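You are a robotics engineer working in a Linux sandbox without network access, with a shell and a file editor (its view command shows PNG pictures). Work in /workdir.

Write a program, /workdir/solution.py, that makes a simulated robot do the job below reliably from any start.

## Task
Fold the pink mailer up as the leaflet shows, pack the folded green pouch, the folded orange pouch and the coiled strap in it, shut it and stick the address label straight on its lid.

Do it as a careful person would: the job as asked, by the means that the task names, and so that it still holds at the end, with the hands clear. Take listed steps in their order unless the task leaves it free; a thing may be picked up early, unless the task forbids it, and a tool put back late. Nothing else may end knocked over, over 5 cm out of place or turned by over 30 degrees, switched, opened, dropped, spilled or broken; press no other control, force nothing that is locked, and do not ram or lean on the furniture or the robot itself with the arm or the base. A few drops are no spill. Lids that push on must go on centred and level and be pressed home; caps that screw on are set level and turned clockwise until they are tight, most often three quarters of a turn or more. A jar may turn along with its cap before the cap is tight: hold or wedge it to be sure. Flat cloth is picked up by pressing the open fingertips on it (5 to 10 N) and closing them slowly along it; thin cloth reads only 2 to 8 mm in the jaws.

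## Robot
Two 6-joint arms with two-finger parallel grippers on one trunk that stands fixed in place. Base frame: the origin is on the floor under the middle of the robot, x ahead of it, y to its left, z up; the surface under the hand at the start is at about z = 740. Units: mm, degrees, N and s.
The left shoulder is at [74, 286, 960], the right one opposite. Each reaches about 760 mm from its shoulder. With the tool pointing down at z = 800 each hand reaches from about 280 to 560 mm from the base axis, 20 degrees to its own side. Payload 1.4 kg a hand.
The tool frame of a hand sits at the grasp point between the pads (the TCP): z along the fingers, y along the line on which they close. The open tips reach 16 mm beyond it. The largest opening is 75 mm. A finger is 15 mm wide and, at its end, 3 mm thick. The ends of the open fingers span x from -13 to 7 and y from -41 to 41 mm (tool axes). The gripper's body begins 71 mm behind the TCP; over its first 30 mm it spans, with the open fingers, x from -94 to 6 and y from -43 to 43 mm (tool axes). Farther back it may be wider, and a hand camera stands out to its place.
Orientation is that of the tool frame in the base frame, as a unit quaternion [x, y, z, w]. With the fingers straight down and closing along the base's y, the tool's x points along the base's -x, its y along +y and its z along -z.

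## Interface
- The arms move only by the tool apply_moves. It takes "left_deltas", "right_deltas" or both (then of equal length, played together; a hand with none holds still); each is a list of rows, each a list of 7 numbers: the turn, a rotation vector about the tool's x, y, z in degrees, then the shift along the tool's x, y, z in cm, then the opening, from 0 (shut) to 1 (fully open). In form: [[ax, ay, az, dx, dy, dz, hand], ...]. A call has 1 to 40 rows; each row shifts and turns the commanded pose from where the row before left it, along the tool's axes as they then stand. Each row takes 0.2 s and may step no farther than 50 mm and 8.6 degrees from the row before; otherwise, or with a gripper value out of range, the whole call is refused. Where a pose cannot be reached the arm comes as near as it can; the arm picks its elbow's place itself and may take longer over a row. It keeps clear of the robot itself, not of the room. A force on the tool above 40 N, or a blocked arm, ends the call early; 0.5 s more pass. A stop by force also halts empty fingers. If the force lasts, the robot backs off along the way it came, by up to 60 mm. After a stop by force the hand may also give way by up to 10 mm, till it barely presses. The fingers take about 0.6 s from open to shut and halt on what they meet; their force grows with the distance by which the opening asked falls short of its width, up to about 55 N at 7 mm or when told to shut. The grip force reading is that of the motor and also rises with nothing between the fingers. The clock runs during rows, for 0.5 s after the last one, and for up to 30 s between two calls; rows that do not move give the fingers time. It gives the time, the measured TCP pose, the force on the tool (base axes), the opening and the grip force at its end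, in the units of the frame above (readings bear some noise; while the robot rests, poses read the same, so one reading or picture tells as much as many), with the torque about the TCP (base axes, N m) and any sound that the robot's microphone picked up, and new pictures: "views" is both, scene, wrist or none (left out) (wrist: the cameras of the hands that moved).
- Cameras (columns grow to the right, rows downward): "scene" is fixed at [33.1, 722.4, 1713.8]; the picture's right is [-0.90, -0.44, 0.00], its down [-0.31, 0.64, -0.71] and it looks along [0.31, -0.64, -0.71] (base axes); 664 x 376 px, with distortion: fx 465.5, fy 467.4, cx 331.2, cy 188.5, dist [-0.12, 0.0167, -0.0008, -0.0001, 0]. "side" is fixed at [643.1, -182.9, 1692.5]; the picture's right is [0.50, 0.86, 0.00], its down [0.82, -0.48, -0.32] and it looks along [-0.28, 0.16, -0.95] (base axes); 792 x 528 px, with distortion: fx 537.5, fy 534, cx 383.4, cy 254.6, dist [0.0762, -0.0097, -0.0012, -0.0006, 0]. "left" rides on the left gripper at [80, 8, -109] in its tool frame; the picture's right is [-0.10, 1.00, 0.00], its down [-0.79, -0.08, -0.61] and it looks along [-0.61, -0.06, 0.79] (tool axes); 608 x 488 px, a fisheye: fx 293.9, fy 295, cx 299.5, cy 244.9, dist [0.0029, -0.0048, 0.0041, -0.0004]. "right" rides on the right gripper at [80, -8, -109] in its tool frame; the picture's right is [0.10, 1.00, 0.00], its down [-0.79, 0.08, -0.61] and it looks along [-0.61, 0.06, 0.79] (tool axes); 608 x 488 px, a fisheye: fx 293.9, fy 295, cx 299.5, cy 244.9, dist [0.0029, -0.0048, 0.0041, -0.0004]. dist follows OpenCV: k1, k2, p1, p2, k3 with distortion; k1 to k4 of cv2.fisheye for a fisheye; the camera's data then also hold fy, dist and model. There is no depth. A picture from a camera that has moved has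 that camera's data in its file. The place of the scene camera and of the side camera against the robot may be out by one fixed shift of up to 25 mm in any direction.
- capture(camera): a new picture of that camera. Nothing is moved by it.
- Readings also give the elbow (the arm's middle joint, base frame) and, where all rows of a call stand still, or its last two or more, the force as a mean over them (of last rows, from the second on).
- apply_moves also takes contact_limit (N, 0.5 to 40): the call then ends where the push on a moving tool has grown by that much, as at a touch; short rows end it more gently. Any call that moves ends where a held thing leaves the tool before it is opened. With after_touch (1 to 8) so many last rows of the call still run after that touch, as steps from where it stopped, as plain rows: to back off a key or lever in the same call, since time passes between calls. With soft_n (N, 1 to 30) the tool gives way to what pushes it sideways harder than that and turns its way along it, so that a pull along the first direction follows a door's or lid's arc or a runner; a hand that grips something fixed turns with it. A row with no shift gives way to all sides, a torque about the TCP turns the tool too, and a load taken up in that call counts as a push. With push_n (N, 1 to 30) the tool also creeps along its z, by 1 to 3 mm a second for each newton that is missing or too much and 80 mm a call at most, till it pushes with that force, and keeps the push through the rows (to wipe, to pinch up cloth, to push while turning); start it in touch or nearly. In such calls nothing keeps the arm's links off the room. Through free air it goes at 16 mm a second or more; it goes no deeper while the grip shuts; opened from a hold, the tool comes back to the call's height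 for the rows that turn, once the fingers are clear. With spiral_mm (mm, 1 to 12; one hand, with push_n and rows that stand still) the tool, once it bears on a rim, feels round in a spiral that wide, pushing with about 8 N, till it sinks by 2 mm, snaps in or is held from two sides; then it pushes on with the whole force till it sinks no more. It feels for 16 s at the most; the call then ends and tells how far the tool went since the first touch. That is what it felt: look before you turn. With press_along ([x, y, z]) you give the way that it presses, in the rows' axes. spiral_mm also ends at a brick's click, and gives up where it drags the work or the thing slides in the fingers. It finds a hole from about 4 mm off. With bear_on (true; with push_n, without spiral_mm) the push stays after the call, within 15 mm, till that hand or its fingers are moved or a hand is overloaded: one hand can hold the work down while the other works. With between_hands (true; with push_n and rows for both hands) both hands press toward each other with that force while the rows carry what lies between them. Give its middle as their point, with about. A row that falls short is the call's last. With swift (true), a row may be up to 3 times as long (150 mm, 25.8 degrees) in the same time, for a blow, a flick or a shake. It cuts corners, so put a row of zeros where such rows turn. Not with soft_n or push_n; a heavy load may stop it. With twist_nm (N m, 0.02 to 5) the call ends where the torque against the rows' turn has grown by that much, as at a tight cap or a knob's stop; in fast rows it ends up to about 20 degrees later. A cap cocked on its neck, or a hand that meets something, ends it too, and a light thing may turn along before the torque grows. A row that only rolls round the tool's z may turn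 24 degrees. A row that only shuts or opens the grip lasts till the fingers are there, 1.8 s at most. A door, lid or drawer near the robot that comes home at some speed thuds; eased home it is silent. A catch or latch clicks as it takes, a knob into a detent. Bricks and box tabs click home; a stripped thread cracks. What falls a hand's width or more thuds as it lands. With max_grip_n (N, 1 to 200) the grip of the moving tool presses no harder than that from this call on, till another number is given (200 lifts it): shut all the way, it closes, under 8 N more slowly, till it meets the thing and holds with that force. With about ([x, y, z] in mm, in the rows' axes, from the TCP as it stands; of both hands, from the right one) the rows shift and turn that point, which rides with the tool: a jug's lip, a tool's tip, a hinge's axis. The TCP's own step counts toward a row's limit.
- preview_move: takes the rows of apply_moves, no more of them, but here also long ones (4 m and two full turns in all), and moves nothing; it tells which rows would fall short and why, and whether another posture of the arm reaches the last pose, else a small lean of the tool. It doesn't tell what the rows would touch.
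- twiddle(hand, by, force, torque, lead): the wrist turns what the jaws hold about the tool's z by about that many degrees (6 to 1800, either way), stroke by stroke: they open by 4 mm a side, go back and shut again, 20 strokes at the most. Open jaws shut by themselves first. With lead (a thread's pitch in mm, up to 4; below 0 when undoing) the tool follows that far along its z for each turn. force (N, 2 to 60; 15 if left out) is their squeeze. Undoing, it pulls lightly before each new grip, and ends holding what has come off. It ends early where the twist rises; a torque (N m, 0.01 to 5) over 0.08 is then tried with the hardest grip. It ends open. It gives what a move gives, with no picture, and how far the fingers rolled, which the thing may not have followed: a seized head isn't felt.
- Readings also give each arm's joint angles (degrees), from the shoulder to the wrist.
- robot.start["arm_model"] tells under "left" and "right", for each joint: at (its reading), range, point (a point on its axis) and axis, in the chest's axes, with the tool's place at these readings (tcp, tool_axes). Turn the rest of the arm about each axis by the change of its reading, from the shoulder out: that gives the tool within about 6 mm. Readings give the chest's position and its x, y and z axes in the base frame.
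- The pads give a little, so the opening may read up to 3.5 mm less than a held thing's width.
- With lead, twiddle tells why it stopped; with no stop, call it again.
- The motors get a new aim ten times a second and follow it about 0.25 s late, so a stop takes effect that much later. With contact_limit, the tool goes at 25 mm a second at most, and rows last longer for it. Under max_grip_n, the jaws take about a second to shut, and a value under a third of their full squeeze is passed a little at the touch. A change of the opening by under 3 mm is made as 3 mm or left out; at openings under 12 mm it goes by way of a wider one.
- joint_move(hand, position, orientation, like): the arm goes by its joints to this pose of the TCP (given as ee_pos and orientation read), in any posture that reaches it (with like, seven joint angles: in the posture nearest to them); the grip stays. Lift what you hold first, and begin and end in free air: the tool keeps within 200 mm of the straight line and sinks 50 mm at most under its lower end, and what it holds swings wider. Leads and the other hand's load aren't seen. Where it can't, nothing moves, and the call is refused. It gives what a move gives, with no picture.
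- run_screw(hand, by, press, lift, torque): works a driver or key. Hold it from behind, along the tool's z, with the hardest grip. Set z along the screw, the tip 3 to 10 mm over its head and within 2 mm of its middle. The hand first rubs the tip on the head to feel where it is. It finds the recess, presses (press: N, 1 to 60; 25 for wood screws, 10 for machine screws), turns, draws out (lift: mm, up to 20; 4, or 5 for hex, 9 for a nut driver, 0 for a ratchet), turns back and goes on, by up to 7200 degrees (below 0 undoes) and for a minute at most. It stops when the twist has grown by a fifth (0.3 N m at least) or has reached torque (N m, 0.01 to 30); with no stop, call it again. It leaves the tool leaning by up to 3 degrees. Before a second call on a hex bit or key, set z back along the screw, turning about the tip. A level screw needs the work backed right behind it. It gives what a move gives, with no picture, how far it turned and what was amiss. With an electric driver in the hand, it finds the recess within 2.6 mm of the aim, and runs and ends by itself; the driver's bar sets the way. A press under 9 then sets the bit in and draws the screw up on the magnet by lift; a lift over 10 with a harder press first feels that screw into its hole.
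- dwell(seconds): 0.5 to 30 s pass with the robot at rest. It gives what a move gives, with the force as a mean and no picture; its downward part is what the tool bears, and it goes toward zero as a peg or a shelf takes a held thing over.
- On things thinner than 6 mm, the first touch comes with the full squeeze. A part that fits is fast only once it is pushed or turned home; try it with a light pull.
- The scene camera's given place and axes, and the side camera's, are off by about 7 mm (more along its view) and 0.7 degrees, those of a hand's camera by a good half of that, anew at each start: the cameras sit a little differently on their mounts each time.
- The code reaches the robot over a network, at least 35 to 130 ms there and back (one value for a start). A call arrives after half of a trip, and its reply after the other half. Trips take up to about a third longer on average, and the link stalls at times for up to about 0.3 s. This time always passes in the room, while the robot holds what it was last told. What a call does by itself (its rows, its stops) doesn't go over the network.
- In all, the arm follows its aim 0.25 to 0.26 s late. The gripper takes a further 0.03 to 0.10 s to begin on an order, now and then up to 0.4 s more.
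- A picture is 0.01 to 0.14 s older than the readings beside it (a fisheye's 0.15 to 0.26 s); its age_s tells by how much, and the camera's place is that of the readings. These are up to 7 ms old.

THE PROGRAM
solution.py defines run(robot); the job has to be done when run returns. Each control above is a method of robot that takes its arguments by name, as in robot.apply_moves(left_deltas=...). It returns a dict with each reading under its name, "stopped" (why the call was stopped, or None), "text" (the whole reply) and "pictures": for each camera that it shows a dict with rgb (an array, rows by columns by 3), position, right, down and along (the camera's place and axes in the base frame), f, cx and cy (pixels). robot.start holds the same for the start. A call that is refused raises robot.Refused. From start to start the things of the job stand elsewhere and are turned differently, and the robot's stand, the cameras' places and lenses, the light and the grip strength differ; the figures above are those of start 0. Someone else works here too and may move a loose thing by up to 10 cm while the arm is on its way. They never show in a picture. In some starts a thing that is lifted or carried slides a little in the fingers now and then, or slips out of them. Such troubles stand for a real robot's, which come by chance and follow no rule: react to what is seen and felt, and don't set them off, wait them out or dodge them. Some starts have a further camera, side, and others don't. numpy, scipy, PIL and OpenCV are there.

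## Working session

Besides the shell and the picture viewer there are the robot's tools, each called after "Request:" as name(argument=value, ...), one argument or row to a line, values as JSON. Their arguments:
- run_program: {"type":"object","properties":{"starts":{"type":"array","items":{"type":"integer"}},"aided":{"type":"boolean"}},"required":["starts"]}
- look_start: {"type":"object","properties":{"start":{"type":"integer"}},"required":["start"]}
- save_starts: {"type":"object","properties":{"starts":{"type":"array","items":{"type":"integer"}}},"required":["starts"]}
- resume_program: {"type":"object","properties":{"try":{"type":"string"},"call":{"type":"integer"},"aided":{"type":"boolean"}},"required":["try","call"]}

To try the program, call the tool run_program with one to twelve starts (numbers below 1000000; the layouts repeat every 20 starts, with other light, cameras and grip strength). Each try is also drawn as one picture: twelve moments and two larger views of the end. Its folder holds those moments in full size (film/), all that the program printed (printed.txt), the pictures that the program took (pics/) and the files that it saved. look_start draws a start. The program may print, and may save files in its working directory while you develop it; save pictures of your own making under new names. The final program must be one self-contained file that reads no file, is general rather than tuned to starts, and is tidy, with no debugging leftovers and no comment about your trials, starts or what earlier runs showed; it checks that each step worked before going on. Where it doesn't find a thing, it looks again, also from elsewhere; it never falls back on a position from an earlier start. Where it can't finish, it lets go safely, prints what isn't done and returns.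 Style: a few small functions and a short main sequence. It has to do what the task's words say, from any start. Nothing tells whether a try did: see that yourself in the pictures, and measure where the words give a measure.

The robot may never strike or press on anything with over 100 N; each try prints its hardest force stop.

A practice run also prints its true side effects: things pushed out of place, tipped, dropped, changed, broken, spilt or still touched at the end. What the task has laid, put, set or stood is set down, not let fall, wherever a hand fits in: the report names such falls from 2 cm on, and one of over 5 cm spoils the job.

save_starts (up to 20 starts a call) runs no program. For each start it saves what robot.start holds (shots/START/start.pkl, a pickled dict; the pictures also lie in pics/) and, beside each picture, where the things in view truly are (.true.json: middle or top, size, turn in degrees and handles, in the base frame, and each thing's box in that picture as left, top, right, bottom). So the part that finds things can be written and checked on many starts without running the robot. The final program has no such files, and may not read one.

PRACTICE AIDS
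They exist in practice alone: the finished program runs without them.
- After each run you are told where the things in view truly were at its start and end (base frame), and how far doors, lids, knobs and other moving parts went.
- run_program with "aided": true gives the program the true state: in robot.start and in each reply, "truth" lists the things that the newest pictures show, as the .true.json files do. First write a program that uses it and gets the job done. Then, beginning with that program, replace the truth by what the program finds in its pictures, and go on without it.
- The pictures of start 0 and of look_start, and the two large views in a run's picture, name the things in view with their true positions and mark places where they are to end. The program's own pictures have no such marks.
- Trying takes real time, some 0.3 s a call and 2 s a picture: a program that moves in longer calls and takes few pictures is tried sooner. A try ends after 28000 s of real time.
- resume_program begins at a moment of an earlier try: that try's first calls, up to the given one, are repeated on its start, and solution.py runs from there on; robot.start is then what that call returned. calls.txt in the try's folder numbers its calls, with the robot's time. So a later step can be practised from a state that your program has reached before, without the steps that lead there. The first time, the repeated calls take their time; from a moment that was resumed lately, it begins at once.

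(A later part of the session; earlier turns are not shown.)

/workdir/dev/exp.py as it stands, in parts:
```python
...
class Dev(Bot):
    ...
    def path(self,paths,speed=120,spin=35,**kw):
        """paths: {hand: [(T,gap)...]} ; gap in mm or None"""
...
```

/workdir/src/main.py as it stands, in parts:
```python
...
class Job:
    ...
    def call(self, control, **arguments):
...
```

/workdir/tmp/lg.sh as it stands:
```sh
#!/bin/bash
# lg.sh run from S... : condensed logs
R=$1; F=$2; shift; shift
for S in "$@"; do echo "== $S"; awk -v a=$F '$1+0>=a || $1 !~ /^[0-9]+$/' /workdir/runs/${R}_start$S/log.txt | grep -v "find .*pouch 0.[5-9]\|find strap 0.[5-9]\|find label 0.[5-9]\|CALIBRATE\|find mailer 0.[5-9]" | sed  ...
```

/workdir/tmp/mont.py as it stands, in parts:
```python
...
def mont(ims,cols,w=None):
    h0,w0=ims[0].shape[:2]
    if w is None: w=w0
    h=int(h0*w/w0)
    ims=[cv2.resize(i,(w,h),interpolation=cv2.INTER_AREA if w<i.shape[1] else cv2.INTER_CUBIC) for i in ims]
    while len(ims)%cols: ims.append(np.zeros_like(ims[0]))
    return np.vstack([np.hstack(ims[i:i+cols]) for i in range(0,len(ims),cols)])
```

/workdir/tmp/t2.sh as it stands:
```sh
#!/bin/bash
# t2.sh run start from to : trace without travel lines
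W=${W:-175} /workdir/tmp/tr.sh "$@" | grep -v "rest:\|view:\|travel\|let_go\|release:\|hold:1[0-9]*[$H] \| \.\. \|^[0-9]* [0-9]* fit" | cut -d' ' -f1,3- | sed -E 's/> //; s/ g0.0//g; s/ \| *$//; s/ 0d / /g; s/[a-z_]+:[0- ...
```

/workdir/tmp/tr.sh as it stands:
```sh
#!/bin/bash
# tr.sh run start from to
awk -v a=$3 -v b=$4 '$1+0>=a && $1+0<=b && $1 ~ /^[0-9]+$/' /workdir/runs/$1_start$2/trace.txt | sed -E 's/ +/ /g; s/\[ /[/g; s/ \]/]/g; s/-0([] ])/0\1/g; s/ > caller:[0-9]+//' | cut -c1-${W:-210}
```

```bash
cd /workdir; W=220 bash tmp/t2.sh 091 24 548 665 | grep -v "grab\|rest\|wait:.*| $\|travel"; echo; W=220 bash tmp/t2.sh 091 25 562 585 | grep -v "grab\|rest"
```

```text
548 look (406,4,-93) err(11,-0,-4) lid=4 tuck=50[54]
548 BEND_TUCK
554 bend_tuck:1821 | r [37 20 199] e[2 -2 -6] 2d F[0 0 2]
555 bend_tuck:1822 | r [40 29 124] e[5 -8 -15] 3d F[-2 -3 4] | l [-65 -64 35] e[-9 -7 -7] 4d F[0 2 16] g2.7 | tuck=154 lid=-2
556 bend_tuck:1825 | r [54 21 100] e[19 -17 -39] 8d F[0 0 1] | l [-65 -64 34] e[-9 -8 -8] 4d F[1 3 17] g2.7 | Lout=89 lid=-1
557 wait:769 | r [54 21 100] e[19 -17 -39] 8d F[-1 1 0]
558 bend_tuck:1831 | r [39 5 181] e[4 -6 -15] 3d F[2 -2 -1] | l [-65 -63 35] e[-9 -6 -7] 3d F[0 -1 14] g2.7 | tuck=69
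559 bend_tuck:1832 | r [140 -42 211] e[0 -2 -4] 2d F[-2 1 1] | back=90
564 look (400,9,-93) err(10,0,-3) tuck=59[68] Lwing=93
564 BEND_TUCK
570 bend_tuck:1821 | r [36 18 195] e[1 -3 -6] 2d F[0 1 1]
571 bend_tuck:1822 | r [46 23 110] e[11 -14 -30] 6d F[0 0 2] | l [-65 -63 35] e[-9 -6 -7] 3d F[0 1 16] g2.7 | tuck=95
572 bend_tuck:1825 | r [54 21 98] e[19 -17 -42] 9d F[0 0 1] | l [-65 -63 35] e[-9 -6 -7] 3d F[0 2 16] g2.7
573 wait:769 | r [54 21 98] e[19 -17 -42] 9d F[0 -1 0]
574 bend_tuck:1831 | r [38 7 182] e[3 -6 -15] 3d F[0 -1 -1] | l [-65 -62 36] e[-9 -5 -6] 3d F[-1 1 15] g2.7 | tuck=65
575 bend_tuck:1832 | r [138 -42 210] e[-2 -2 -5] 2d F[-2 1 0]
580 look (395,13,-93) err(9,-1,-3) tuck=57[65]
580 BEND_TUCK
586 bend_tuck:1821 | r [37 20 196] e[2 -2 -6] 2d F[-1 1 2]
587 bend_tuck:1822 | r [45 25 111] e[10 -13 -29] 6d F[2 -1 1] | l [-65 -63 36] e[-9 -6 -6] 3d F[0 1 18] g2.7 | tuck=106
588 bend_tuck:1825 | r [55 22 99] e[20 -17 -40] 8d F[0 -1 1] | l [-65 -63 36] e[-9 -7 -6] 3d F[0 3 16] g2.7
589 wait:769 | r [55 22 99] e[20 -17 -40] 8d F[0 0 0]
590 bend_tuck:1831 | r [38 6 182] e[3 -7 -15] 3d F[3 -2 -2] | l [-65 -62 36] e[-9 -5 -6] 3d F[-1 0 16] g2.7 | tuck=66 lid=-2
591 bend_tuck:1832 | r [140 -42 210] e[0 -2 -5] 2d F[-2 1 0] | lid=-1
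596 look (390,17,-94) err(9,0,-3)
602 look (390,17,-94) err(9,0,-3) Rinn=90[96] Lwing=95[90]
602 DRAG
607 drag:1312 | l [-54 -33 44] e[1 -5 2] 1d F[0 -3 3] g2.7 | front=91 box=(414, 23, -89, 0)
612 look (414,14,-92) err(9,0,-3) Lwing=94[90]
612 BEND_TUCK
618 bend_tuck:1821 | r [37 24 206] e[2 2 4] 1d F[-3 1 2]
619 bend_tuck:1822 | r [40 33 129] e[5 -5 -11] 2d F[0 0 1] | l [-59 -57 42] e[-3 -1 0] 1d F[-1 1 15] g2.3 | tuck=151
620 bend_tuck:1825 | r [41 33 123] e[6 -6 -16] 3d F[0 -1 3] | l [-59 -58 42] e[-3 -1 0] 1d F[0 1 16] g2.3 | tuck=154
621 wait:769 | r [41 33 123] e[6 -6 -16] 3d F[-1 -1 2]
622 bend_tuck:1831 | r [37 12 194] e[2 -2 -3] F[2 -2 -1] | l [-58 -55 43] e[-2 1 1] 1d F[0 0 15] g2.3 | tuck=89 back=89
623 bend_tuck:1832 | r [139 -39 216] e[-1 1 1] F[-2 1 0] | box=(415, 22, -90, 0)
628 look (416,13,-93) err(9,1,-3) lid=1 tuck=81[89]
628 LOWER_LID
630 tip_lid:1843 | r [11 58 198] e[1 0 1] F[4 -4 -2] g30.4
631 tip_lid:1844 | r [12 18 158] e[2 -2 -8] 1d F[-2 2 2] g30.4 | tuck=110 lid=10 back=91
632 follow:1867 | r [9 -22 124] e[-1 5 3] 2d F[-4 3 4] g33.5 | tuck=120 lid=37 box=(406, 24, -91, 0)
634 look (410,13,-91) err(11,4,-0) lid=40[37] tuck=88[120] Rinn=90[96]
635 follow:1867 | r [10 -23 118] e[0 5 6] 2d F[3 -4 4] g57.3 | tuck=106 lid=33
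636 follow:1867 | r [10 -20 103] e[0 1 3] F[1 0 3] g39.8 | tuck=136 lid=39 box=(402, 24, -92, 0)
637 follow:1867 | r [8 -23 90] e[-2 6 8] 2d F[3 0 3] g39.8 | tuck=138 lid=48 Rwing=88
638 .. follow:1867 ['stopped in row 4 (right hand): the held thing left the tool; the commanded pose is now the measured one']
638 follow:1867 | r [8 -26 85] e[-2 9 11] 3d F[1 -1 2] g36.3 | tuck=141 lid=56 box=(401, 26, -92, 0)
639 follow:1867 | r [7 -30 80] e[-3 5 6] 2d F[-1 1 6] g36.7 | l [-175 -36 190] e[0 -1 0] F[-1 -1 -1] g74.9 | tuck=139 lid=61
640 follow:1867 | r [7 -40 87] e[-3 6 6] 2d F[3 -2 6] g48.8 | tuck=120 lid=62 box=(398, 26, -92, 0)
641 follow:1867 | r [7 -39 89] e[-3 9 22] 3d F[2 -2 14] g49.1 | lid=60
641 TROUBLE the lid is caught
650 look (393,15,-93) err(9,-2,-1) lid=34 tuck=87
650 LOWER_LID
652 lower_lid:1884 | r [11 -8 132] e[1 0 -3] F[2 -2 0] g54.6
653 follow:1867 | r [10 -25 110] e[0 1 0] F[0 1 2] g54.6 | tuck=91 lid=47 Rwing=88
654 follow:1867 | r [12 -26 96] e[2 -5 -3] 2d F[-1 1 1] g39.8 | tuck=110 lid=57 box=(397, 24, -92, 0)
655 follow:1867 | r [10 -30 83] e[0 -1 2] F[0 0 2] g39.4 | tuck=111 lid=65
656 follow:1867 | r [11 -34 72] e[1 1 -1] 1d F[2 -1 3] g36.7 | tuck=108 lid=75 Rwing=89
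657 follow:1867 | r [12 -45 79] e[2 1 -2] 1d F[2 -1 2] g49.9 | tuck=100 lid=77 box=(392, 23, -92, 0)
658 follow:1867 | r [11 -44 78] e[1 4 11] 1d F[0 1 10] g49.5 | lid=78
659 lower_lid:1893 | r [12 -46 76] e[2 2 9] 1d F[2 -1 20] g49.5 | tuck=99
660 wait:769 | r [12 -46 76] e[2 2 9] 1d F[1 -1 20] g49.5
661 lower_lid:1895 | r [14 -46 136] e[4 2 -4] 1d F[2 -2 -2] g49.9 | tuck=89 lid=48 Rwing=88 box=(390, 23, -93, 0)
664 look (388,15,-95) err(8,-2,-2) lid=49
664 LOWER_LID

562 look (412,-87,-95) err(18,-9,-3) lid=4 tuck=51 Lwing=92
562 BEND_TUCK
568 bend_tuck:1821 | r [38 27 198] e[3 3 -7] 2d F[-1 1 1]
569 bend_tuck:1822 | r [35 52 165] e[0 15 25] 5d F[1 -1 8] | l [-64 -61 39] e[-8 -4 -3] 2d F[0 0 15] g2.7 | tuck=116 lid=-10
570 bend_tuck:1825 | r [35 53 164] e[0 15 25] 6d F[1 -2 9] | l [-65 -61 39] e[-9 -5 -3] 2d F[0 2 16] g2.7
571 bend_tuck:1825 | r [35 53 163] e[0 15 24] 6d F[0 -1 10] | l [-65 -61 39] e[-9 -5 -3] 2d F[1 1 16] g2.7
572 bend_tuck:1825 | r [36 53 162] e[1 15 23] 6d F[0 -2 10] | l [-65 -62 39] e[-9 -5 -3] 2d F[-1 2 16] g2.7
573 bend_tuck:1825 | r [36 53 161] e[1 15 22] 5d F[0 -1 11] | l [-65 -62 39] e[-9 -6 -3] 2d F[-1 2 16] g2.7
574 bend_tuck:1825 | r [35 53 161] e[0 15 22] 5d F[1 -2 11] | l [-65 -62 39] e[-9 -6 -3] 2d F[0 1 17] g2.7
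575 bend_tuck:1825 | r [36 53 160] e[1 15 21] 5d F[0 -1 12] | l [-65 -62 39] e[-9 -6 -3] 2d F[-1 1 17] g2.7
576 bend_tuck:1825 | r [35 53 160] e[0 15 21] 5d F[0 -2 13] | l [-65 -63 38] e[-9 -7 -4] 2d F[0 2 16] g2.7
577 wait:769 | r [35 53 160] e[0 15 21] 5d F[1 -1 12]
578 bend_tuck:1831 | r [36 15 187] e[1 2 -9] 2d F[0 0 -2] | l [-65 -59 40] e[-9 -3 -2] 2d F[-1 -1 15] g2.7 | tuck=71 lid=2
579 bend_tuck:1832 | r [139 -39 210] e[-1 1 -5] 2d F[-1 0 -2] | back=90 box=(422, -70, -92, 0)
585 look (410,-85,-96) err(17,-10,-4) tuck=61 Rwing=92[98]
585 BEND_TUCK
```

```bash
cd /workdir; ls runs/091_start24/v[4-6]*.jpg | tr '\n' ' ' | sed 's/runs.091_start24.//g'; W=200 bash tmp/lg.sh 091 420 24 | head -30; cat tmp/mont.py
```

```text
v440_right.jpg v444_right.jpg v456_right.jpg v459_right.jpg v462_right.jpg v474_right.jpg v477_right.jpg v480_right.jpg v492_right.jpg v495_right.jpg v509_left.jpg v523_right.jpg v532_right.jpg v548_right.jpg v564_right.jpg v580_right.jpg v596_right.jpg v598_scene.jpg v598_side.jpg v602_right.jpg v612_right.jpg v628_right.jpg v634_left.jpg v643_scene.jpg v643_side.jpg v650_right.jpg v664_right.jpg v679_right.jpg v681_scene.jpg v681_side.jpg == 24
427 699 SEAT_SIDE 1
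432 708 .. seat_side:1697 ['heard: click, click']
440 720 look (406,-7,-91) err(10,-3,-2) back=92 Rtop=90[84] Rinn=90[96]
440 720 PACK_ITEM green pouch
447 728 picked green pouch 0.73 (495,-327,27) err(-14,-3,-2) (495,-327,-153) (14, 10, 0, 75) 46.0
459 743 look (400,-1,-90) err(4,-2,-3)
459 743 PACK_ITEM orange pouch
465 752 picked orange pouch 0.71 (626,-340,22) err(-14,-9,-1) (626,-340,-158) (22, 10, 0, 75) 45.6
474 764 find orange pouch 0.41 (395,28,96) err(-4,5,3)
477 766 fit 178 0.69 (401,-2,-91)
477 766 look (401,-2,-91) err(5,-0,-4)
477 766 PACK_ITEM strap
483 776 picked strap 0.70 (376,-327,-154) err(5,-9,-77) (376,-327,146) (14, 0, 0, 75) 39.4
495 792 look (399,-2,-91) err(4,-1,-3)
495 792 FOLD_WING -1 -> (398,-9,-89) err(6,2,-0) Rinn=90[96] Lwing=91
509 820 FOLD_WING 1 -> (396,-4,-91) err(7,1,-4) Rwing=91[87]
523 848 DRAG
532 860 fit 176 0.69 (409,0,-92)
532 860 look (409,0,-92) err(9,-3,-2)
532 860 CREASE_TUCK -> (406,4,-93) err(11,-0,-4) lid=4 tuck=50[54]
548 889 BEND_TUCK -> (400,9,-93) err(10,0,-3) tuck=59[68] Lwing=93
564 914 BEND_TUCK -> (395,13,-93) err(9,-1,-3) tuck=57[65]
580 940 BEND_TUCK -> (390,17,-94) err(9,0,-3)
602 967 look (390,17,-94) err(9,0,-3) Rinn=90[96] Lwing=95[90]
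602 967 DRAG -> (414,14,-92) err(9,0,-3) Lwing=94[90]
612 979 BEND_TUCK -> (416,13,-93) err(9,1,-3) lid=1 tuck=81[89]
628 1004 LOWER_LID -> (410,13,-91) err(11,4,-0) lid=40[37] tuck=88[120] Rinn=90[96]
638 1022 .. lower_lid:1889>follow:1867 ['stopped in row 4 (right hand): the held thing left the tool']
641 1026 TROUBLE the lid is caught
import cv2,numpy as np,sys
def mont(ims,cols,w=None):
    h0,w0=ims[0].shape[:2]
    if w is None: w=w0
    h=int(h0*w/w0)
    ims=[cv2.resize(i,(w,h),interpolation=cv2.INTER_AREA if w<i.shape[1] else cv2.INTER_CUBIC) for i in ims]
    while len(ims)%cols: ims.append(np.zeros_like(ims[0]))
    return np.vstack([np.hstack(ims[i:i+cols]) for i in range(0,len(ims),cols)])
```

```bash
cd /workdir; cat > tmp/m.py <<'EOF'
# m.py run start call... : montage of saved views
import sys,glob,cv2; sys.path.insert(0,'/workdir/tmp'); from mont import mont
ims=[]
a=sys.argv[1:]
for x in a[2:]:
    S=a[1]
    if ':' in x: S,x=x.split(':')
    c,_,t=x.partition('_')
    f=sorted(glob.glob(f'/workdir/runs/{a[0]}_start{S}/v{int(c):03d}_{t}*.jpg'))[0]; ims.append(cv2.imread(f))
cv2.imwrite('/workdir/tmp/o.png',mont(ims,min(3,len(ims)) if len(ims)!=4 else 2,520))
EOF
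python tmp/m.py 091 24 456 474 492 634 650 679
```

```text
(no output)
```

View /workdir/tmp/o.png

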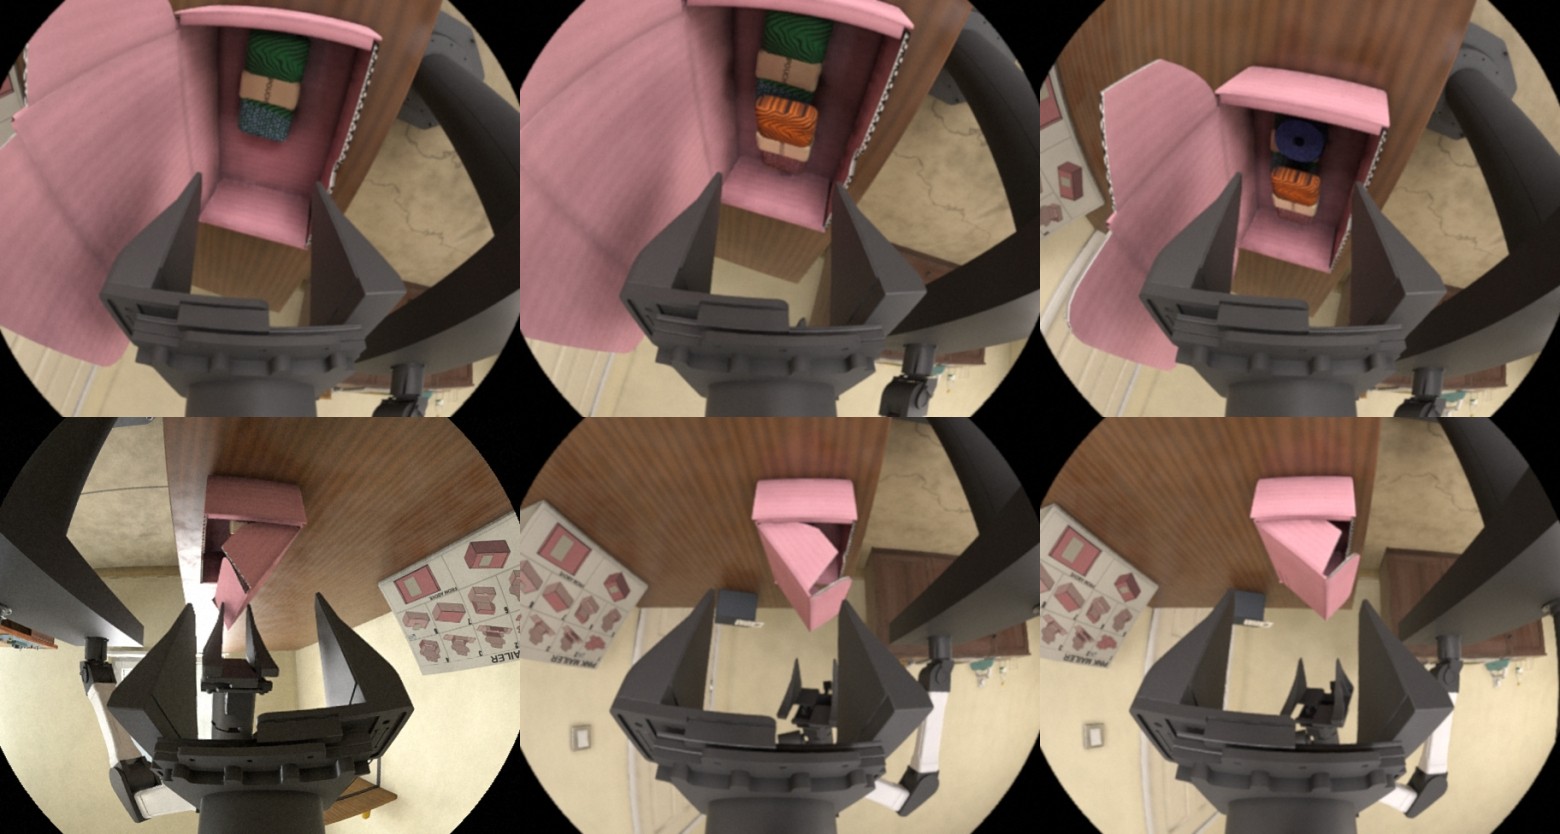

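```bash
cd /workdir; W=220 bash tmp/t2.sh 091 24 440 460; for S in 25 26 33 36; do grep -h -A14 "PACK_ITEM green" runs/091_start$S/trace.txt | grep -E "pack_item:|fine" | tail -5 | sed -E 's/ +/ /g' | cut -c1-160; done
```

```text
440 look (406,-7,-91) err(10,-3,-2) back=92 Rtop=90[84] Rinn=90[96]
440 PACK_ITEM green pouch
445 pick:1153 | r [329 78 28] e[5 -6 2] 2d F[0 3 0] g74.9
446 pick:1154 | r [329 77 7] e[5 -8 2] 2d F[0 -1 2] g74.9
447 pick:1156 | r [330 75 5] e[6 -10 -1] 2d F[0 0 0] g46.0
447 picked green pouch 0.73 (495,-327,27) err(-14,-3,-2) (495,-327,-153) (14, 10, 0, 75) 46.0
448 pack_item:1254 | r [330 73 26] e[6 -12 -6] 3d F[-1 -3 0] g46.0
450 pack_item:1258 | r [-8 -14 90] e[4 -6 -10] 2d F[1 -2 0] g46.0
451 pack_item:1260 | r [-6 -1 26] e[6 -9 -9] 2d F[2 -1 0] g46.0
452 pack_item:1261 | r [-9 6 14] e[4 -5 -1] 1d F[3 -3 3] g46.0 | front=90 box=(408, 3, -89, 0)
453 pack_item:1262 | r [-6 -9 50] e[6 -6 -12] 2d F[0 0 0] g55.0 | back=90 lid=0 box=(402, 3, -87, 0)
459 look (400,-1,-90) err(4,-2,-3)
459 PACK_ITEM orange pouch
472 799 > pack_item:1256>travel:745 | r [202 -12 91] e[ 6 -4 -9] 3d F[-1 -1 -1] g45.9 | 
473 801 > pack_item:1258 | r [ -8 -10 89] e[ 4 -2 -11] 3d F[ 0 1 -0] g45.9 | 
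474 803 > pack_item:1260 | r [-7 1 24] e[ 6 -7 -11] 3d F[ 0 -2 -1] g45.9 | 
475 804 > pack_item:1261 | r [-8 6 12] e[ 4 -5 -3] 2d F[ 1 -3 4] g45.9 | 
476 807 > pack_item:1262 | r [-9 -6 51] e[ 3 -3 -11] 2d F[-1 1 -1] g54.6 | box=(419, -71, -91, 0)
426 707 > pack_item:1254 | r [322 -98 29] e[ 1 -2 -2] 1d F[-2 -3 0] g45.6 | 
427 709 > pack_item:1256>travel:745 | r [197 -10 98] e[ 2 -2 -2] 1d F[ 2 -3 -0] g45.6 | 
428 711 > pack_item:1258 | r [-12 -7 100] e[ 1 1 -0] 0d F[-2 1 -0] g45.6 | 
429 712 > pack_item:1260 | r [-13 6 35] e[-1 -2 0] 0d F[-3 2 -0] g45.6 | 
430 714 > pack_item:1261 | r [-13 10 15] e[-1 -1 0] 0d F[ 2 -3 -1] g45.6 | 
427 701 > pack_item:1256>travel:745 | r [196 -8 99] e[-0 0 -1] 0d F[-1 1 -0] g45.6 | 
428 703 > pack_item:1258 | r [-10 -8 97] e[ 2 0 -3] 0d F[ 4 -3 0] g45.6 | 
429 705 > pack_item:1260 | r [-9 8 31] e[ 3 0 -3] 1d F[ 2 -2 -0] g45.6 | 
430 706 > pack_item:1261 | r [-12 12 16] e[0 1 1] 0d F[ 2 -2 -0] g45.6 | 
431 709 > pack_item:1262 | r [-11 -0 58] e[ 1 3 -4] 0d F[-4 2 -0] g54.5 | 
447 745 > pack_item:1256>travel:745 | r [197 -8 98] e[ 1 -0 -2] 0d F[-1 1 -1] g45.8 | 
448 747 > pack_item:1258 | r [-12 -10 100] e[ 1 -2 -0] 0d F[ 2 -3 1] g45.8 | 
449 748 > pack_item:1260 | r [-11 5 35] e[ 1 -4 1] 0d F[ 1 -1 0] g45.8 | 
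450 749 > pack_item:1261 | r [-12 9 17] e[ 0 -2 2] 0d F[ 2 -2 1] g45.8 | 
451 752 > pack_item:1262 | r [-13 -3 60] e[-1 -0 -2] 0d F[-2 2 -1] g54.6 | box=(406, -42, -90, 0)
```

```bash
cd /workdir; for S in 24 25 26 30 33 34 36 37 38 39; do echo "== $S"; for h in r l; do grep -h "> view" runs/091_start$S/trace.txt | grep "| $h " | sed -E 's/ +/ /g; s/^ //' | sed -E 's/^([0-9]+) .* e\[ ?([^]]*)\].*/\1:(\2)/; s/-0/0/g' | awk -F: '$1>100' | awk 'NR%2==0' | tr '\n' ' ' | cut -c1-420; echo; done; done; grep -h "\.\. " runs/091_start2[45]/log.txt | cut -c1-250
```

```text
== 24
114:(-1 2 -2) 121:(0 -1 -4) 127:(-1 0 -1) 131:(-1 1 0) 153:(0 -2 -1) 194:(-1 1 -1) 219:(0 -2 -5) 296:(-2 -3 -4) 391:(2 -3 -3) 438:(3 -5 -2) 442:(3 -7 2) 455:(5 -7 -12) 461:(3 -8 -5) 476:(1 -6 -6) 491:(4 -8 -12) 522:(1 -5 -6) 547:(2 -5 -4) 579:(1 -5 -4) 601:(0 0 0) 627:(0 0 -1) 663:(0 1 -1) 

139:(0 0 -2) 143:(0 -1 -1) 149:(-1 0 1) 237:(-1 -1 -1) 256:(-1 -2 -1) 298:(0 0 -1) 341:(-1 2 0) 376:(-2 -3 -4) 508:(-2 -3 -7) 

== 25
105:(-1 -3 0) 121:(2 1 1) 147:(1 -1 -3) 173:(2 0 -2) 190:(2 -1 2) 196:(2 1 1) 202:(1 2 1) 224:(3 0 1) 265:(1 1 0) 291:(0 -2 0) 349:(-1 -1 1) 433:(1 1 1) 466:(3 -6 -1) 481:(2 -3 -5) 496:(3 -3 -14) 502:(3 -7 -5) 517:(1 -3 -6) 561:(-1 -2 -7) 584:(1 -3 -8) 628:(2 -1 -7) 656:(0 -2 0) 700:(1 -2 -1) 728:(0 0 1) 751:(0 -1 0) 779:(0 0 0) 817:(1 -1 -1) 839:(0 0 0) 

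209:(-2 0 2) 215:(-2 2 4) 219:(-2 3 3) 309:(-2 1 3) 352:(-2 2 4) 386:(-3 4 2) 531:(-4 -1 -5) 

== 26
105:(5 1 -1) 122:(3 0 2) 128:(1 -1 2) 134:(0 -1 2) 166:(0 0 0) 214:(1 -2 -1) 275:(-1 0 -2) 286:(0 0 -2) 389:(-1 3 1) 420:(0 -2 -1) 433:(-1 -1 -5) 437:(-2 1 -3) 452:(0 -3 -7) 458:(-1 0 0) 473:(2 1 -6) 517:(1 0 0) 551:(-1 3 0) 568:(-2 -1 -1) 587:(0 2 -3) 

141:(0 1 -2) 145:(-1 1 0) 151:(0 1 0) 239:(-1 1 0) 308:(0 2 -1) 329:(-1 -2 -2) 375:(-2 1 -1) 539:(1 2 -1) 556:(1 1 2) 

== 30
105:(1 1 1) 119:(-1 1 -1) 136:(1 1 0) 142:(0 1 0) 148:(0 0 1) 180:(0 0 -2) 229:(-1 1 -1) 291:(-1 0 -2) 394:(-1 0 -3) 409:(-2 2 -2) 437:(-2 2 -1) 457:(-1 1 0) 481:(-1 2 1) 505:(-2 3 2) 528:(0 1 0) 564:(0 -1 0) 584:(-1 2 0) 623:(0 2 -1) 662:(1 0 0) 701:(-1 1 0) 746:(0 0 0) 784:(0 0 -1) 820:(1 0 -1) 835:(-1 0 -1) 858:(0 -1 -1) 894:(0 0 0) 

155:(-2 -1 -1) 161:(0 -2 2) 165:(1 -1 -1) 254:(-3 -2 -3) 289:(-2 1 -1) 333:(-2 -3 -2) 348:(-4 0 0) 

== 33
116:(1 2 1) 133:(1 0 0) 135:(1 -1 0) 141:(0 -2 -1) 147:(0 -2 -1) 170:(3 -1 -1) 211:(0 2 2) 249:(0 0 -3) 307:(2 0 -1) 391:(0 1 -1) 421:(-1 2 0) 436:(3 0 -1) 451:(3 -1 -6) 457:(0 1 -1) 472:(1 1 -1) 509:(0 -1 -1) 541:(0 -2 -1) 561:(0 -2 -3) 594:(2 -3 0) 

154:(1 0 2) 158:(0 -1 0) 162:(0 -1 -1) 191:(0 0 0) 285:(1 1 0) 329:(1 -3 -1) 376:(3 0 1) 548:(1 -1 -2) 564:(5 -2 0) 

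== 34
106:(-2 0 0) 118:(-3 1 -3) 125:(1 1 0) 142:(0 -1 1) 156:(0 0 1) 170:(-1 1 1) 177:(-1 -1 -1) 181:(-2 1 2) 185:(-1 -2 -1) 208:(0 -1 2) 249:(0 2 3) 274:(1 -1 0) 338:(-1 0 -1) 359:(0 0 -1) 375:(0 0 -1) 386:(-2 0 0) 499:(3 -1 -3) 505:(3 -6 -3) 519:(5 -8 -4) 538:(-2 0 0) 552:(0 -2 -3) 572:(1 1 -2) 588:(1 1 -1) 596:(-1 -1 1) 610:(-3 0 -2) 

195:(-1 0 0) 201:(0 -1 1) 229:(0 -1 1) 311:(2 0 2) 408:(0 -1 -2) 455:(-2 -3 -5) 

== 36
105:(2 -1 -2) 119:(0 2 -1) 136:(1 -2 0) 142:(1 1 -1) 148:(-2 0 -3) 181:(0 0 -1) 229:(1 2 0) 274:(0 1 0) 301:(0 0 1) 325:(-2 1 1) 410:(0 2 -1) 441:(-1 0 0) 456:(-1 1 0) 460:(-1 -1 2) 475:(1 -2 -2) 490:(0 -2 -6) 521:(0 0 -3) 553:(0 -2 -1) 573:(0 -2 -1) 581:(2 0 2) 603:(1 -1 1) 624:(1 0 0) 

155:(-1 0 -2) 159:(-2 -1 1) 165:(-1 -1 -1) 191:(-1 0 0) 272:(0 0 1) 348:(0 0 -3) 363:(0 2 -2) 507:(0 -1 -3) 560:(2 -3 -3) 

== 37
103:(-1 3 -2) 110:(0 1 -2) 116:(-1 1 -2) 140:(1 0 0) 181:(-2 1 -1) 206:(-1 -1 -5) 270:(-1 0 -1) 291:(0 0 -1) 312:(0 0 0) 

126:(0 0 -1) 132:(0 1 1) 136:(0 0 -1) 224:(-1 1 0) 243:(-1 1 0) 

== 38
114:(0 1 0) 124:(0 3 1) 131:(1 1 -2) 137:(2 1 -3) 160:(3 2 1) 172:(1 1 -1) 221:(1 2 0) 265:(0 1 -1) 402:(2 0 0) 410:(0 0 0) 

147:(-1 -1 -1) 153:(0 0 2) 182:(0 0 1) 263:(0 -1 1) 307:(1 -1 -2) 364:(1 1 -1) 367:(1 1 -1) 383:(2 17 6) 400:(1 0 -2) 

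== 39
102:(1 -2 -1) 128:(0 3 -1) 145:(0 -1 0) 151:(0 1 0) 157:(0 0 0) 189:(-1 0 -2) 238:(-1 1 -1) 300:(1 4 0) 322:(-1 -1 -3) 424:(-1 0 -1) 

164:(2 -1 -2) 168:(1 -1 2) 174:(2 -1 -1) 263:(1 -1 1) 281:(1 -2 0) 356:(-1 -1 -2) 446:(0 0 -2) 469:(0 -1 -2) 

363   594  .. raise_side:1664 ['stopped in row 2 (left hand): the held thing left the tool; the commanded pose is now the measured one']
370   606   .. seat_side:1697 ['heard: click, click']
432   708   .. seat_side:1697 ['heard: click, click']
638  1022  .. lower_lid:1889>follow:1867 ['stopped in row 4 (right hand): the held thing left the tool; the commanded pose is now the measured one']
670  1063  .. lower_lid:1889>follow:1867 ['stopped in row 4 (right hand): the held thing left the tool; the commanded pose is now the measured one']
413   690   .. seat_side:1697 ['heard: click, click']
450   762  .. raise_side:1664 ['stopped in row 2 (right hand): the held thing left the tool; the commanded pose is now the measured one']
457   775   .. seat_side:1697 ['heard: click, click']
```

```bash
cd /workdir; grep -h "fine\|find" runs/091_start24/trace.txt | tail -12; W=200 bash tmp/lg.sh 091 0 34 | grep -v "CURL\|LIFT\|BEND" | head -60
```

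```text
find green pouch 0.74 (495,-327,24) err(-14,-3,-5)
fine green pouch 0.73 (495,-327,27) err(-14,-3,-2)
find green pouch 0.51 (406,-35,83) err(-5,3,-6)
fine green pouch 0.55 (408,-34,87) err(-4,1,-2)
find orange pouch 0.69 (625,-342,26) err(-15,-10,3)
fine orange pouch 0.71 (626,-340,22) err(-14,-9,-1)
474   764  find orange pouch 0.41 (395,28,96) err(-4,5,3)
fine orange pouch 0.36 (397,30,93) err(-2,2,-0)
find strap 0.87 (375,-327,-154) err(5,-10,-77)
fine strap 0.70 (376,-327,-154) err(5,-9,-77)
find strap 0.80 (404,-40,-91) err(7,6,-139)
fine strap 0.46 (404,-35,-91) err(11,9,-139)
== 34
44 51 solve [0.7 1.5 0.9 0.5 0.5 0.3 0.5 1.1 0.6 1.7 0.5]
65 76 stations (335,0,-90) (395,0,-90)
65 76 SET_ASIDE strap
71 86 picked strap 0.64 (301,-190,0) err(11,2,-137) (301,-190,180) (14, 0, 0, 75) 39.0
77 93 SET_ASIDE green pouch
84 103 picked green pouch 0.71 (495,-104,-14) err(15,-6,-178) (495,-104,166) (14, 10, 0, 75) 45.5
90 110 SET_ASIDE orange pouch
101 147 picked orange pouch 0.69 (675,-24,147) err(15,-1,2) (675,-24,171) (47, 22, -6, 75) 45.8
102 149 .. set_aside:1213 ['stopped in row 2 (right hand): the held thing left the tool']
107 154 SET_ASIDE orange pouch
113 170 picked orange pouch 0.68 (690,-8,166) err(10,-5,3) (690,-8,-170) (47, 30, 0, 75) 45.2
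119 178 find orange pouch 0.29 (486,-445,6) err(25,-6,-174)
126 186 find orange pouch 0.41 (518,-444,-168) err(-7,-7,12)
130 191 look (413,186,-71) err(-15,-14,1)
130 191 SLIDE_BLANK -> (350,65,-91) err(-7,-16,1)
143 217 SLIDE_BLANK -> (336,21,-90) err(-6,-14,1)
157 237 SLIDE_BLANK -> (331,8,-90) err(-7,-15,1)
209 306 solve [0.5 1.2 1. 1.1 1.1 0.9 0.4 0.5 1.7 0.7 0.6]
268 441 SHOVE -> (393,13,-91) err(-5,-16,1) back=74 Lfe=0 Lbe=-25
312 528 FOLD_EARS 1 -> (396,14,-91) err(-5,-16,1) front=86 back=73 Rfe=-1[-14] Rbe=-7 Lfe=-13
327 560 TROUBLE the front ear is stuck
339 575 look (401,21,-87) err(-8,-17,1) back=70 Rinn=17 Rfe=-1[8] Rbe=86[83]
339 575 FOLD_EARS 1 -> (401,22,-87) err(-8,-17,1) Rfe=-2[8]
348 592 TROUBLE the front ear is stuck
360 607 look (410,28,-81) err(-9,-17,1) front=90 back=71 Rfe=-2[11] Rbe=86 Lfe=-15 Lbe=-12
360 607 FOLD_EARS 1 -> (410,28,-81) err(-9,-17,1) front=88
377 638 look (410,28,-81) err(-9,-17,1) Rfe=86
377 638 DRAG -> (403,4,-89) err(-5,-16,1) Rinn=16 Rbe=86[82] Lfe=-13 Lbe=-12
387 651 FOLD_EARS -1 -> (403,4,-89) err(-5,-16,1) Rfe=85[88] Lfe=-15 Lbe=-7
409 696 look (402,2,-89) err(-3,-17,1) Rfe=86 Lfe=86 Lbe=86
409 696 ROLL_SIDE -1
409 696 PROP_SIDE -1 -> (403,4,-89) err(-5,-16,1) Lout=40 Linn=16
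442 768 .. raise_side:1664 ['stopped in row 2 (left hand): the held thing left the tool']
444 772 SEAT_SIDE -1
449 781 .. seat_side:1697 ['heard: click, click']
457 794 look (407,-0,-90) err(-6,-15,1) back=90 Rfe=85[88] Ltop=90[83] Linn=90[96]
457 794 ROLL_SIDE 1
457 794 PROP_SIDE 1 -> (406,-4,-90) err(-4,-18,1) front=89 Rout=40 Rtop=5[1] Rinn=13[16] Rbe=86
486 854 SEAT_SIDE 1
493 867 .. seat_side:1697 ['heard: click, click']
500 879 look (408,-5,-90) err(-3,-17,1) back=87
500 879 PACK_ITEM green pouch
524 912 TROUBLE could not grip the green pouch
536 926 look (409,-1,-91) err(-7,-16,0)
536 926 PACK_ITEM green pouch
536 926 SET_ASIDE green pouch
564 978 TROUBLE could not grip the green pouch
564 978 TROUBLE could not grip the green pouch
573 988 look (409,-0,-91) err(-7,-16,0)
573 988 PACK_ITEM green pouch
580 1003 TROUBLE no grip on the green pouch is within reach
589 1013 look (409,-0,-90) err(-8,-16,1)
589 1013 PACK_ITEM green pouch
589 1013 SET_ASIDE green pouch
615 1064 TROUBLE could not grip the green pouch
615 1064 TROUBLE could not grip the green pouch
624 1073 look (409,-0,-90) err(-8,-16,1)
628 1076 END cpu 42 (409,-0,-90) err(-8,-16,1)
```

```bash
cd /workdir; W=200 bash tmp/lg.sh 091 240 38; W=200 bash tmp/lg.sh 091 0 30 | head -48; W=200 bash tmp/lg.sh 091 200 39
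```

```text
== 38
247 383 look (394,6,-89) err(12,10,-2) front=46
247 383 BEND_FRONT -> (395,7,-91) err(13,10,-2) front=82 Rfe=-8[-11] Lfe=-12 Lbe=-22
264 416 FOLD_EARS 1 -> (395,8,-91) err(12,10,-2) front=85 back=79 Rfe=-1[-11] Rbe=-20 Linn=12[8] Lfe=-8
286 459 look (393,9,-91) err(10,8,-2) front=77 back=76 Rfe=86 Rbe=86
286 459 FOLD_EARS -1 -> (395,7,-91) err(12,10,-2) back=77 Linn=10 Lfe=-1[-11]
308 503 look (395,7,-91) err(12,9,-2) back=73 Rbe=87 Lfe=86 Lbe=86
308 503 ROLL_SIDE -1
308 503 PROP_SIDE -1 -> (394,8,-91) err(11,8,-2) front=76 Rfe=89[86] Lout=41 Ltop=3 Linn=8[12] Lbe=86
356 591 SEAT_SIDE -1
366 607 fit 71 0.59 (423,-41,-98)
368 608 look (419,-69,-99) err(6,8,-2) front=89[84] back=84 Rinn=12[8] Rfe=89[85] Rbe=82 Lout=58 Ltop=43[1] Linn=64[9] Lfe=86
368 608 ROLL_SIDE -1
375 622 SEAT_SIDE -1 -> (384,-84,-89) err(49,191,40) front=84[92] back=83[79] Rinn=12 Rfe=89 Rbe=82 Lout=87[68] Ltop=48[3] Linn=64[20] Lfe=86[90] Lbe=86 Lwing=0[7]
384 638 ROLL_SIDE -1
391 652 SEAT_SIDE -1
399 666 fit 32 0.27 (355,-98,-88)
401 667 fit 33 0.36 (297,-53,-118)
403 668 fit 24 0.25 (294,47,-74)
403 668 TROUBLE the mailer is not seen clearly
409 671 fit 31 0.31 (355,-42,-106)
411 672 fit 18 0.18 (312,58,-110)
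413 673 fit 39 0.41 (317,-75,-115)
417 675 END cpu 15 (384,-84,-89) err(-34,123,65) front=84 back=83 lid=0[10] Rfe=89[85] Rwing=0 Lout=50[40] Ltop=48[-2] Linn=64[13] Lfe=86

== 30
42 48 solve [0.4 0.5 0.4 0.7 0.5 0.4 0.5 0.4 0.6 0.6 0.3]
62 70 stations (335,-60,-90) (395,-60,-90)
62 70 SET_ASIDE orange pouch
68 80 picked orange pouch 0.68 (484,-286,-170) err(11,2,-2) (484,-286,-170) (14, 10, 0, 75) 45.6
75 87 SET_ASIDE green pouch
83 98 picked green pouch 0.73 (630,-231,-77) err(-9,7,180) (630,-231,127) (22, 10, -6, 75) 52.8
89 106 SET_ASIDE strap
96 116 picked strap 0.63 (515,-170,0) err(6,-6,100) (515,-170,160) (14, 0, 0, 75) 39.9
106 128 look (304,70,-99) err(3,-9,-1)
106 128 SLIDE_BLANK -> (335,-23,-93) err(3,-9,-1)
120 150 SLIDE_BLANK -> (333,-68,-89) err(1,-12,-1)
170 211 solve [0.7 0.7 1.3 0.9 0.9 1.1 0.7 0.6 0.8 0.7 0.6]
171 214 CURL_SIDE 1 -> (333,-64,-89) err(0,-12,-1) Rtop=0 Rinn=11
181 236 CURL_SIDE -1 -> (333,-62,-89) err(2,-11,-1) Rinn=10 Ltop=0 Linn=9
191 256 LIFT_BACK -> (335,-53,-83) err(-0,-12,-0) back=34 Rinn=11
211 297 BEND_BACK -> (336,-54,-83) err(1,-11,-0) back=94 Rbe=-24 Ltop=0 Lbe=-25
230 341 SHOVE -> (396,-53,-89) err(3,-11,-1) back=81 Rbe=-22 Linn=11[7] Lfe=0 Lbe=-25
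237 352 LIFT_FRONT -> (402,-54,-89) err(3,-11,-1) front=4 back=77 Lbe=-21
255 386 LIFT_FRONT -> (409,-54,-90) err(4,-11,-1) front=43 Lbe=-19
273 419 BEND_FRONT -> (409,-53,-90) err(3,-12,-1) front=93 Rinn=14[8] Rfe=-50[-13] Lfe=-17[-13]
290 452 FOLD_EARS 1 -> (409,-54,-90) err(4,-12,-1) front=87 Rinn=13[8] Rfe=-16 Rbe=-16 Lfe=-13
312 495 look (408,-52,-90) err(1,-13,-1) front=79 back=74 Rfe=86 Rbe=86
312 495 FOLD_EARS -1 -> (410,-53,-90) err(3,-12,-1) front=81
334 538 look (408,-55,-91) err(5,-13,-2) back=73 Lfe=86 Lbe=86
334 538 ROLL_SIDE -1
334 538 PROP_SIDE -1 -> (407,-55,-91) err(4,-14,-2) Rfe=85 Lout=41 Linn=11
369 607 SEAT_SIDE -1
374 617 .. seat_side:1697 ['heard: click, click']
381 628 look (411,-56,-90) err(2,-11,-1) front=88 back=90 Rinn=14[8] Rbe=86
381 628 ROLL_SIDE 1
381 628 PROP_SIDE 1 -> (410,-60,-90) err(6,-13,-1) front=89 Rout=0[42] Rtop=30[5] Rinn=25[11]
396 659 PROP_SIDE 1 -> (410,-60,-90) err(6,-12,-1) Rout=0[46]
410 689 PROP_SIDE 1 -> (410,-61,-90) err(6,-12,-1) Rout=0[48]
424 720 PROP_SIDE 1 -> (410,-61,-90) err(7,-12,-1)
438 750 TROUBLE could not lift a side
444 753 look (410,-60,-90) err(6,-12,-1) Rout=-58[49] Rtop=-24[5] Rinn=26[11] Rbe=35[86]
444 753 ROLL_SIDE 1
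444 753 PROP_SIDE 1 -> (410,-61,-90) err(6,-13,-1) Rout=-54[49] Rinn=16[11]
458 784 CURL_SIDE 1 25 30 -> (412,-56,-91) err(6,-13,-1) Rout=-55[11] Rtop=-23[2] Rinn=10[17] Rbe=41[86]
468 804 PROP_SIDE 1 -> (412,-57,-91) err(7,-13,-1) Rout=-51[37] Rtop=-21[5] Rinn=21
482 834 CURL_SIDE 1 25 30 -> (413,-56,-92) err(7,-13,-1) Rout=-50[11] Rtop=-21[3] Rinn=10[27]
492 855 PROP_SIDE 1 -> (413,-56,-92) err(6,-13,-1) Rout=-49[29] Rtop=-20[5] Rinn=16[28] Rbe=40[86]
507 886 CURL_SIDE 1 25 30
520 918 TROUBLE the fingers slid over the card's edge
520 918 TROUBLE the fingers slid over the card's edge
529 926 look (413,-64,-92) err(5,-11,-1) Rout=11 Rtop=-82[4] Rinn=4[28] Rbe=41[86]
529 926 PROP_SIDE 1 -> (413,-66,-92) err(7,-13,-1) Rout=1[30] Rtop=-78[5] Rinn=23[28] Rbe=40[86]
== 39
200 271 look (332,-8,-91) err(1,-7,-0) Linn=9
200 271 LIFT_BACK -> (333,3,-85) err(-4,-9,-0) back=34
220 312 BEND_BACK -> (335,1,-86) err(-1,-7,-1) back=96 Rbe=-24 Lbe=-25
239 356 SHOVE -> (394,-1,-90) err(0,-8,-1) back=81 Lfe=0 Lbe=-25
246 368 LIFT_FRONT -> (408,-5,-92) err(2,-5,0) front=41 back=79 Rinn=11 Lbe=-21
264 401 BEND_FRONT -> (410,-3,-94) err(2,-5,0) front=65 Rfe=-50[-8] Linn=11 Lfe=-0[-8]
282 435 BEND_FRONT
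289 448 TROUBLE the finger slid off the front wall
301 462 look (409,-3,-94) err(2,-8,-0) front=123 Rinn=10 Rfe=-45[-8] Rbe=-20 Linn=9 Lfe=-2[-9]
301 462 FOLD_EARS 1 -> (409,-3,-94) err(2,-8,-0) Rinn=12[8] Rfe=-15[-8]
323 505 look (414,-3,-96) err(2,-3,-2) front=126 Rfe=86 Rbe=86[83]
323 505 DRAG
326 510 TROUBLE the front wall is not between the fingers
335 517 look (411,-3,-95) err(2,-6,-1) front=79 Lfe=0[-9] Lbe=-11
335 517 FOLD_EARS -1 -> (412,-2,-94) err(1,-5,0) Linn=11 Lbe=-17
357 560 look (410,-4,-94) err(3,-6,-0) front=80 back=72 Linn=10 Lfe=86 Lbe=86
357 560 ROLL_SIDE -1
357 560 PROP_SIDE -1 -> (409,-4,-94) err(4,-7,-0) Rinn=10 Lout=40 Ltop=3 Linn=9[12]
406 649 SEAT_SIDE -1
412 660 .. seat_side:1697 ['heard: click, click']
413 661 .. seat_side:1700 ['stopped in row 3 (left hand): the force on the tool passed its limit at 42 N']
413 661 TROUBLE stopped in row 3 (left hand): the force on the tool passed its limit at 42 N
413 661 TROUBLE stopped in row 3 (left hand): the force on the tool passed its limit at 42 N
425 676 look (423,-14,-99) err(3,-8,-0) front=91 back=90 Rbe=32[83] Lout=101[90] Ltop=48[80] Linn=64[99] Lfe=86[90]
425 676 ROLL_SIDE -1
432 691 SEAT_SIDE -1 -> (424,-13,-99) err(1,-7,0) front=92 Rinn=7 Lout=91 Ltop=48[85] Linn=64[94] Lfe=84 Lbe=83 Lwing=0[4]
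448 717 ROLL_SIDE -1
455 731 SEAT_SIDE -1 -> (425,-13,-99) err(1,-6,0) Ltop=48[88] Linn=64[91] Lbe=82
470 757 ROLL_SIDE -1
477 772 SEAT_SIDE -1 -> (425,-14,-99) err(2,-6,0) Rfe=86 Ltop=48[90]
496 798 END cpu 15 (425,-14,-99) err(2,-6,0)
```

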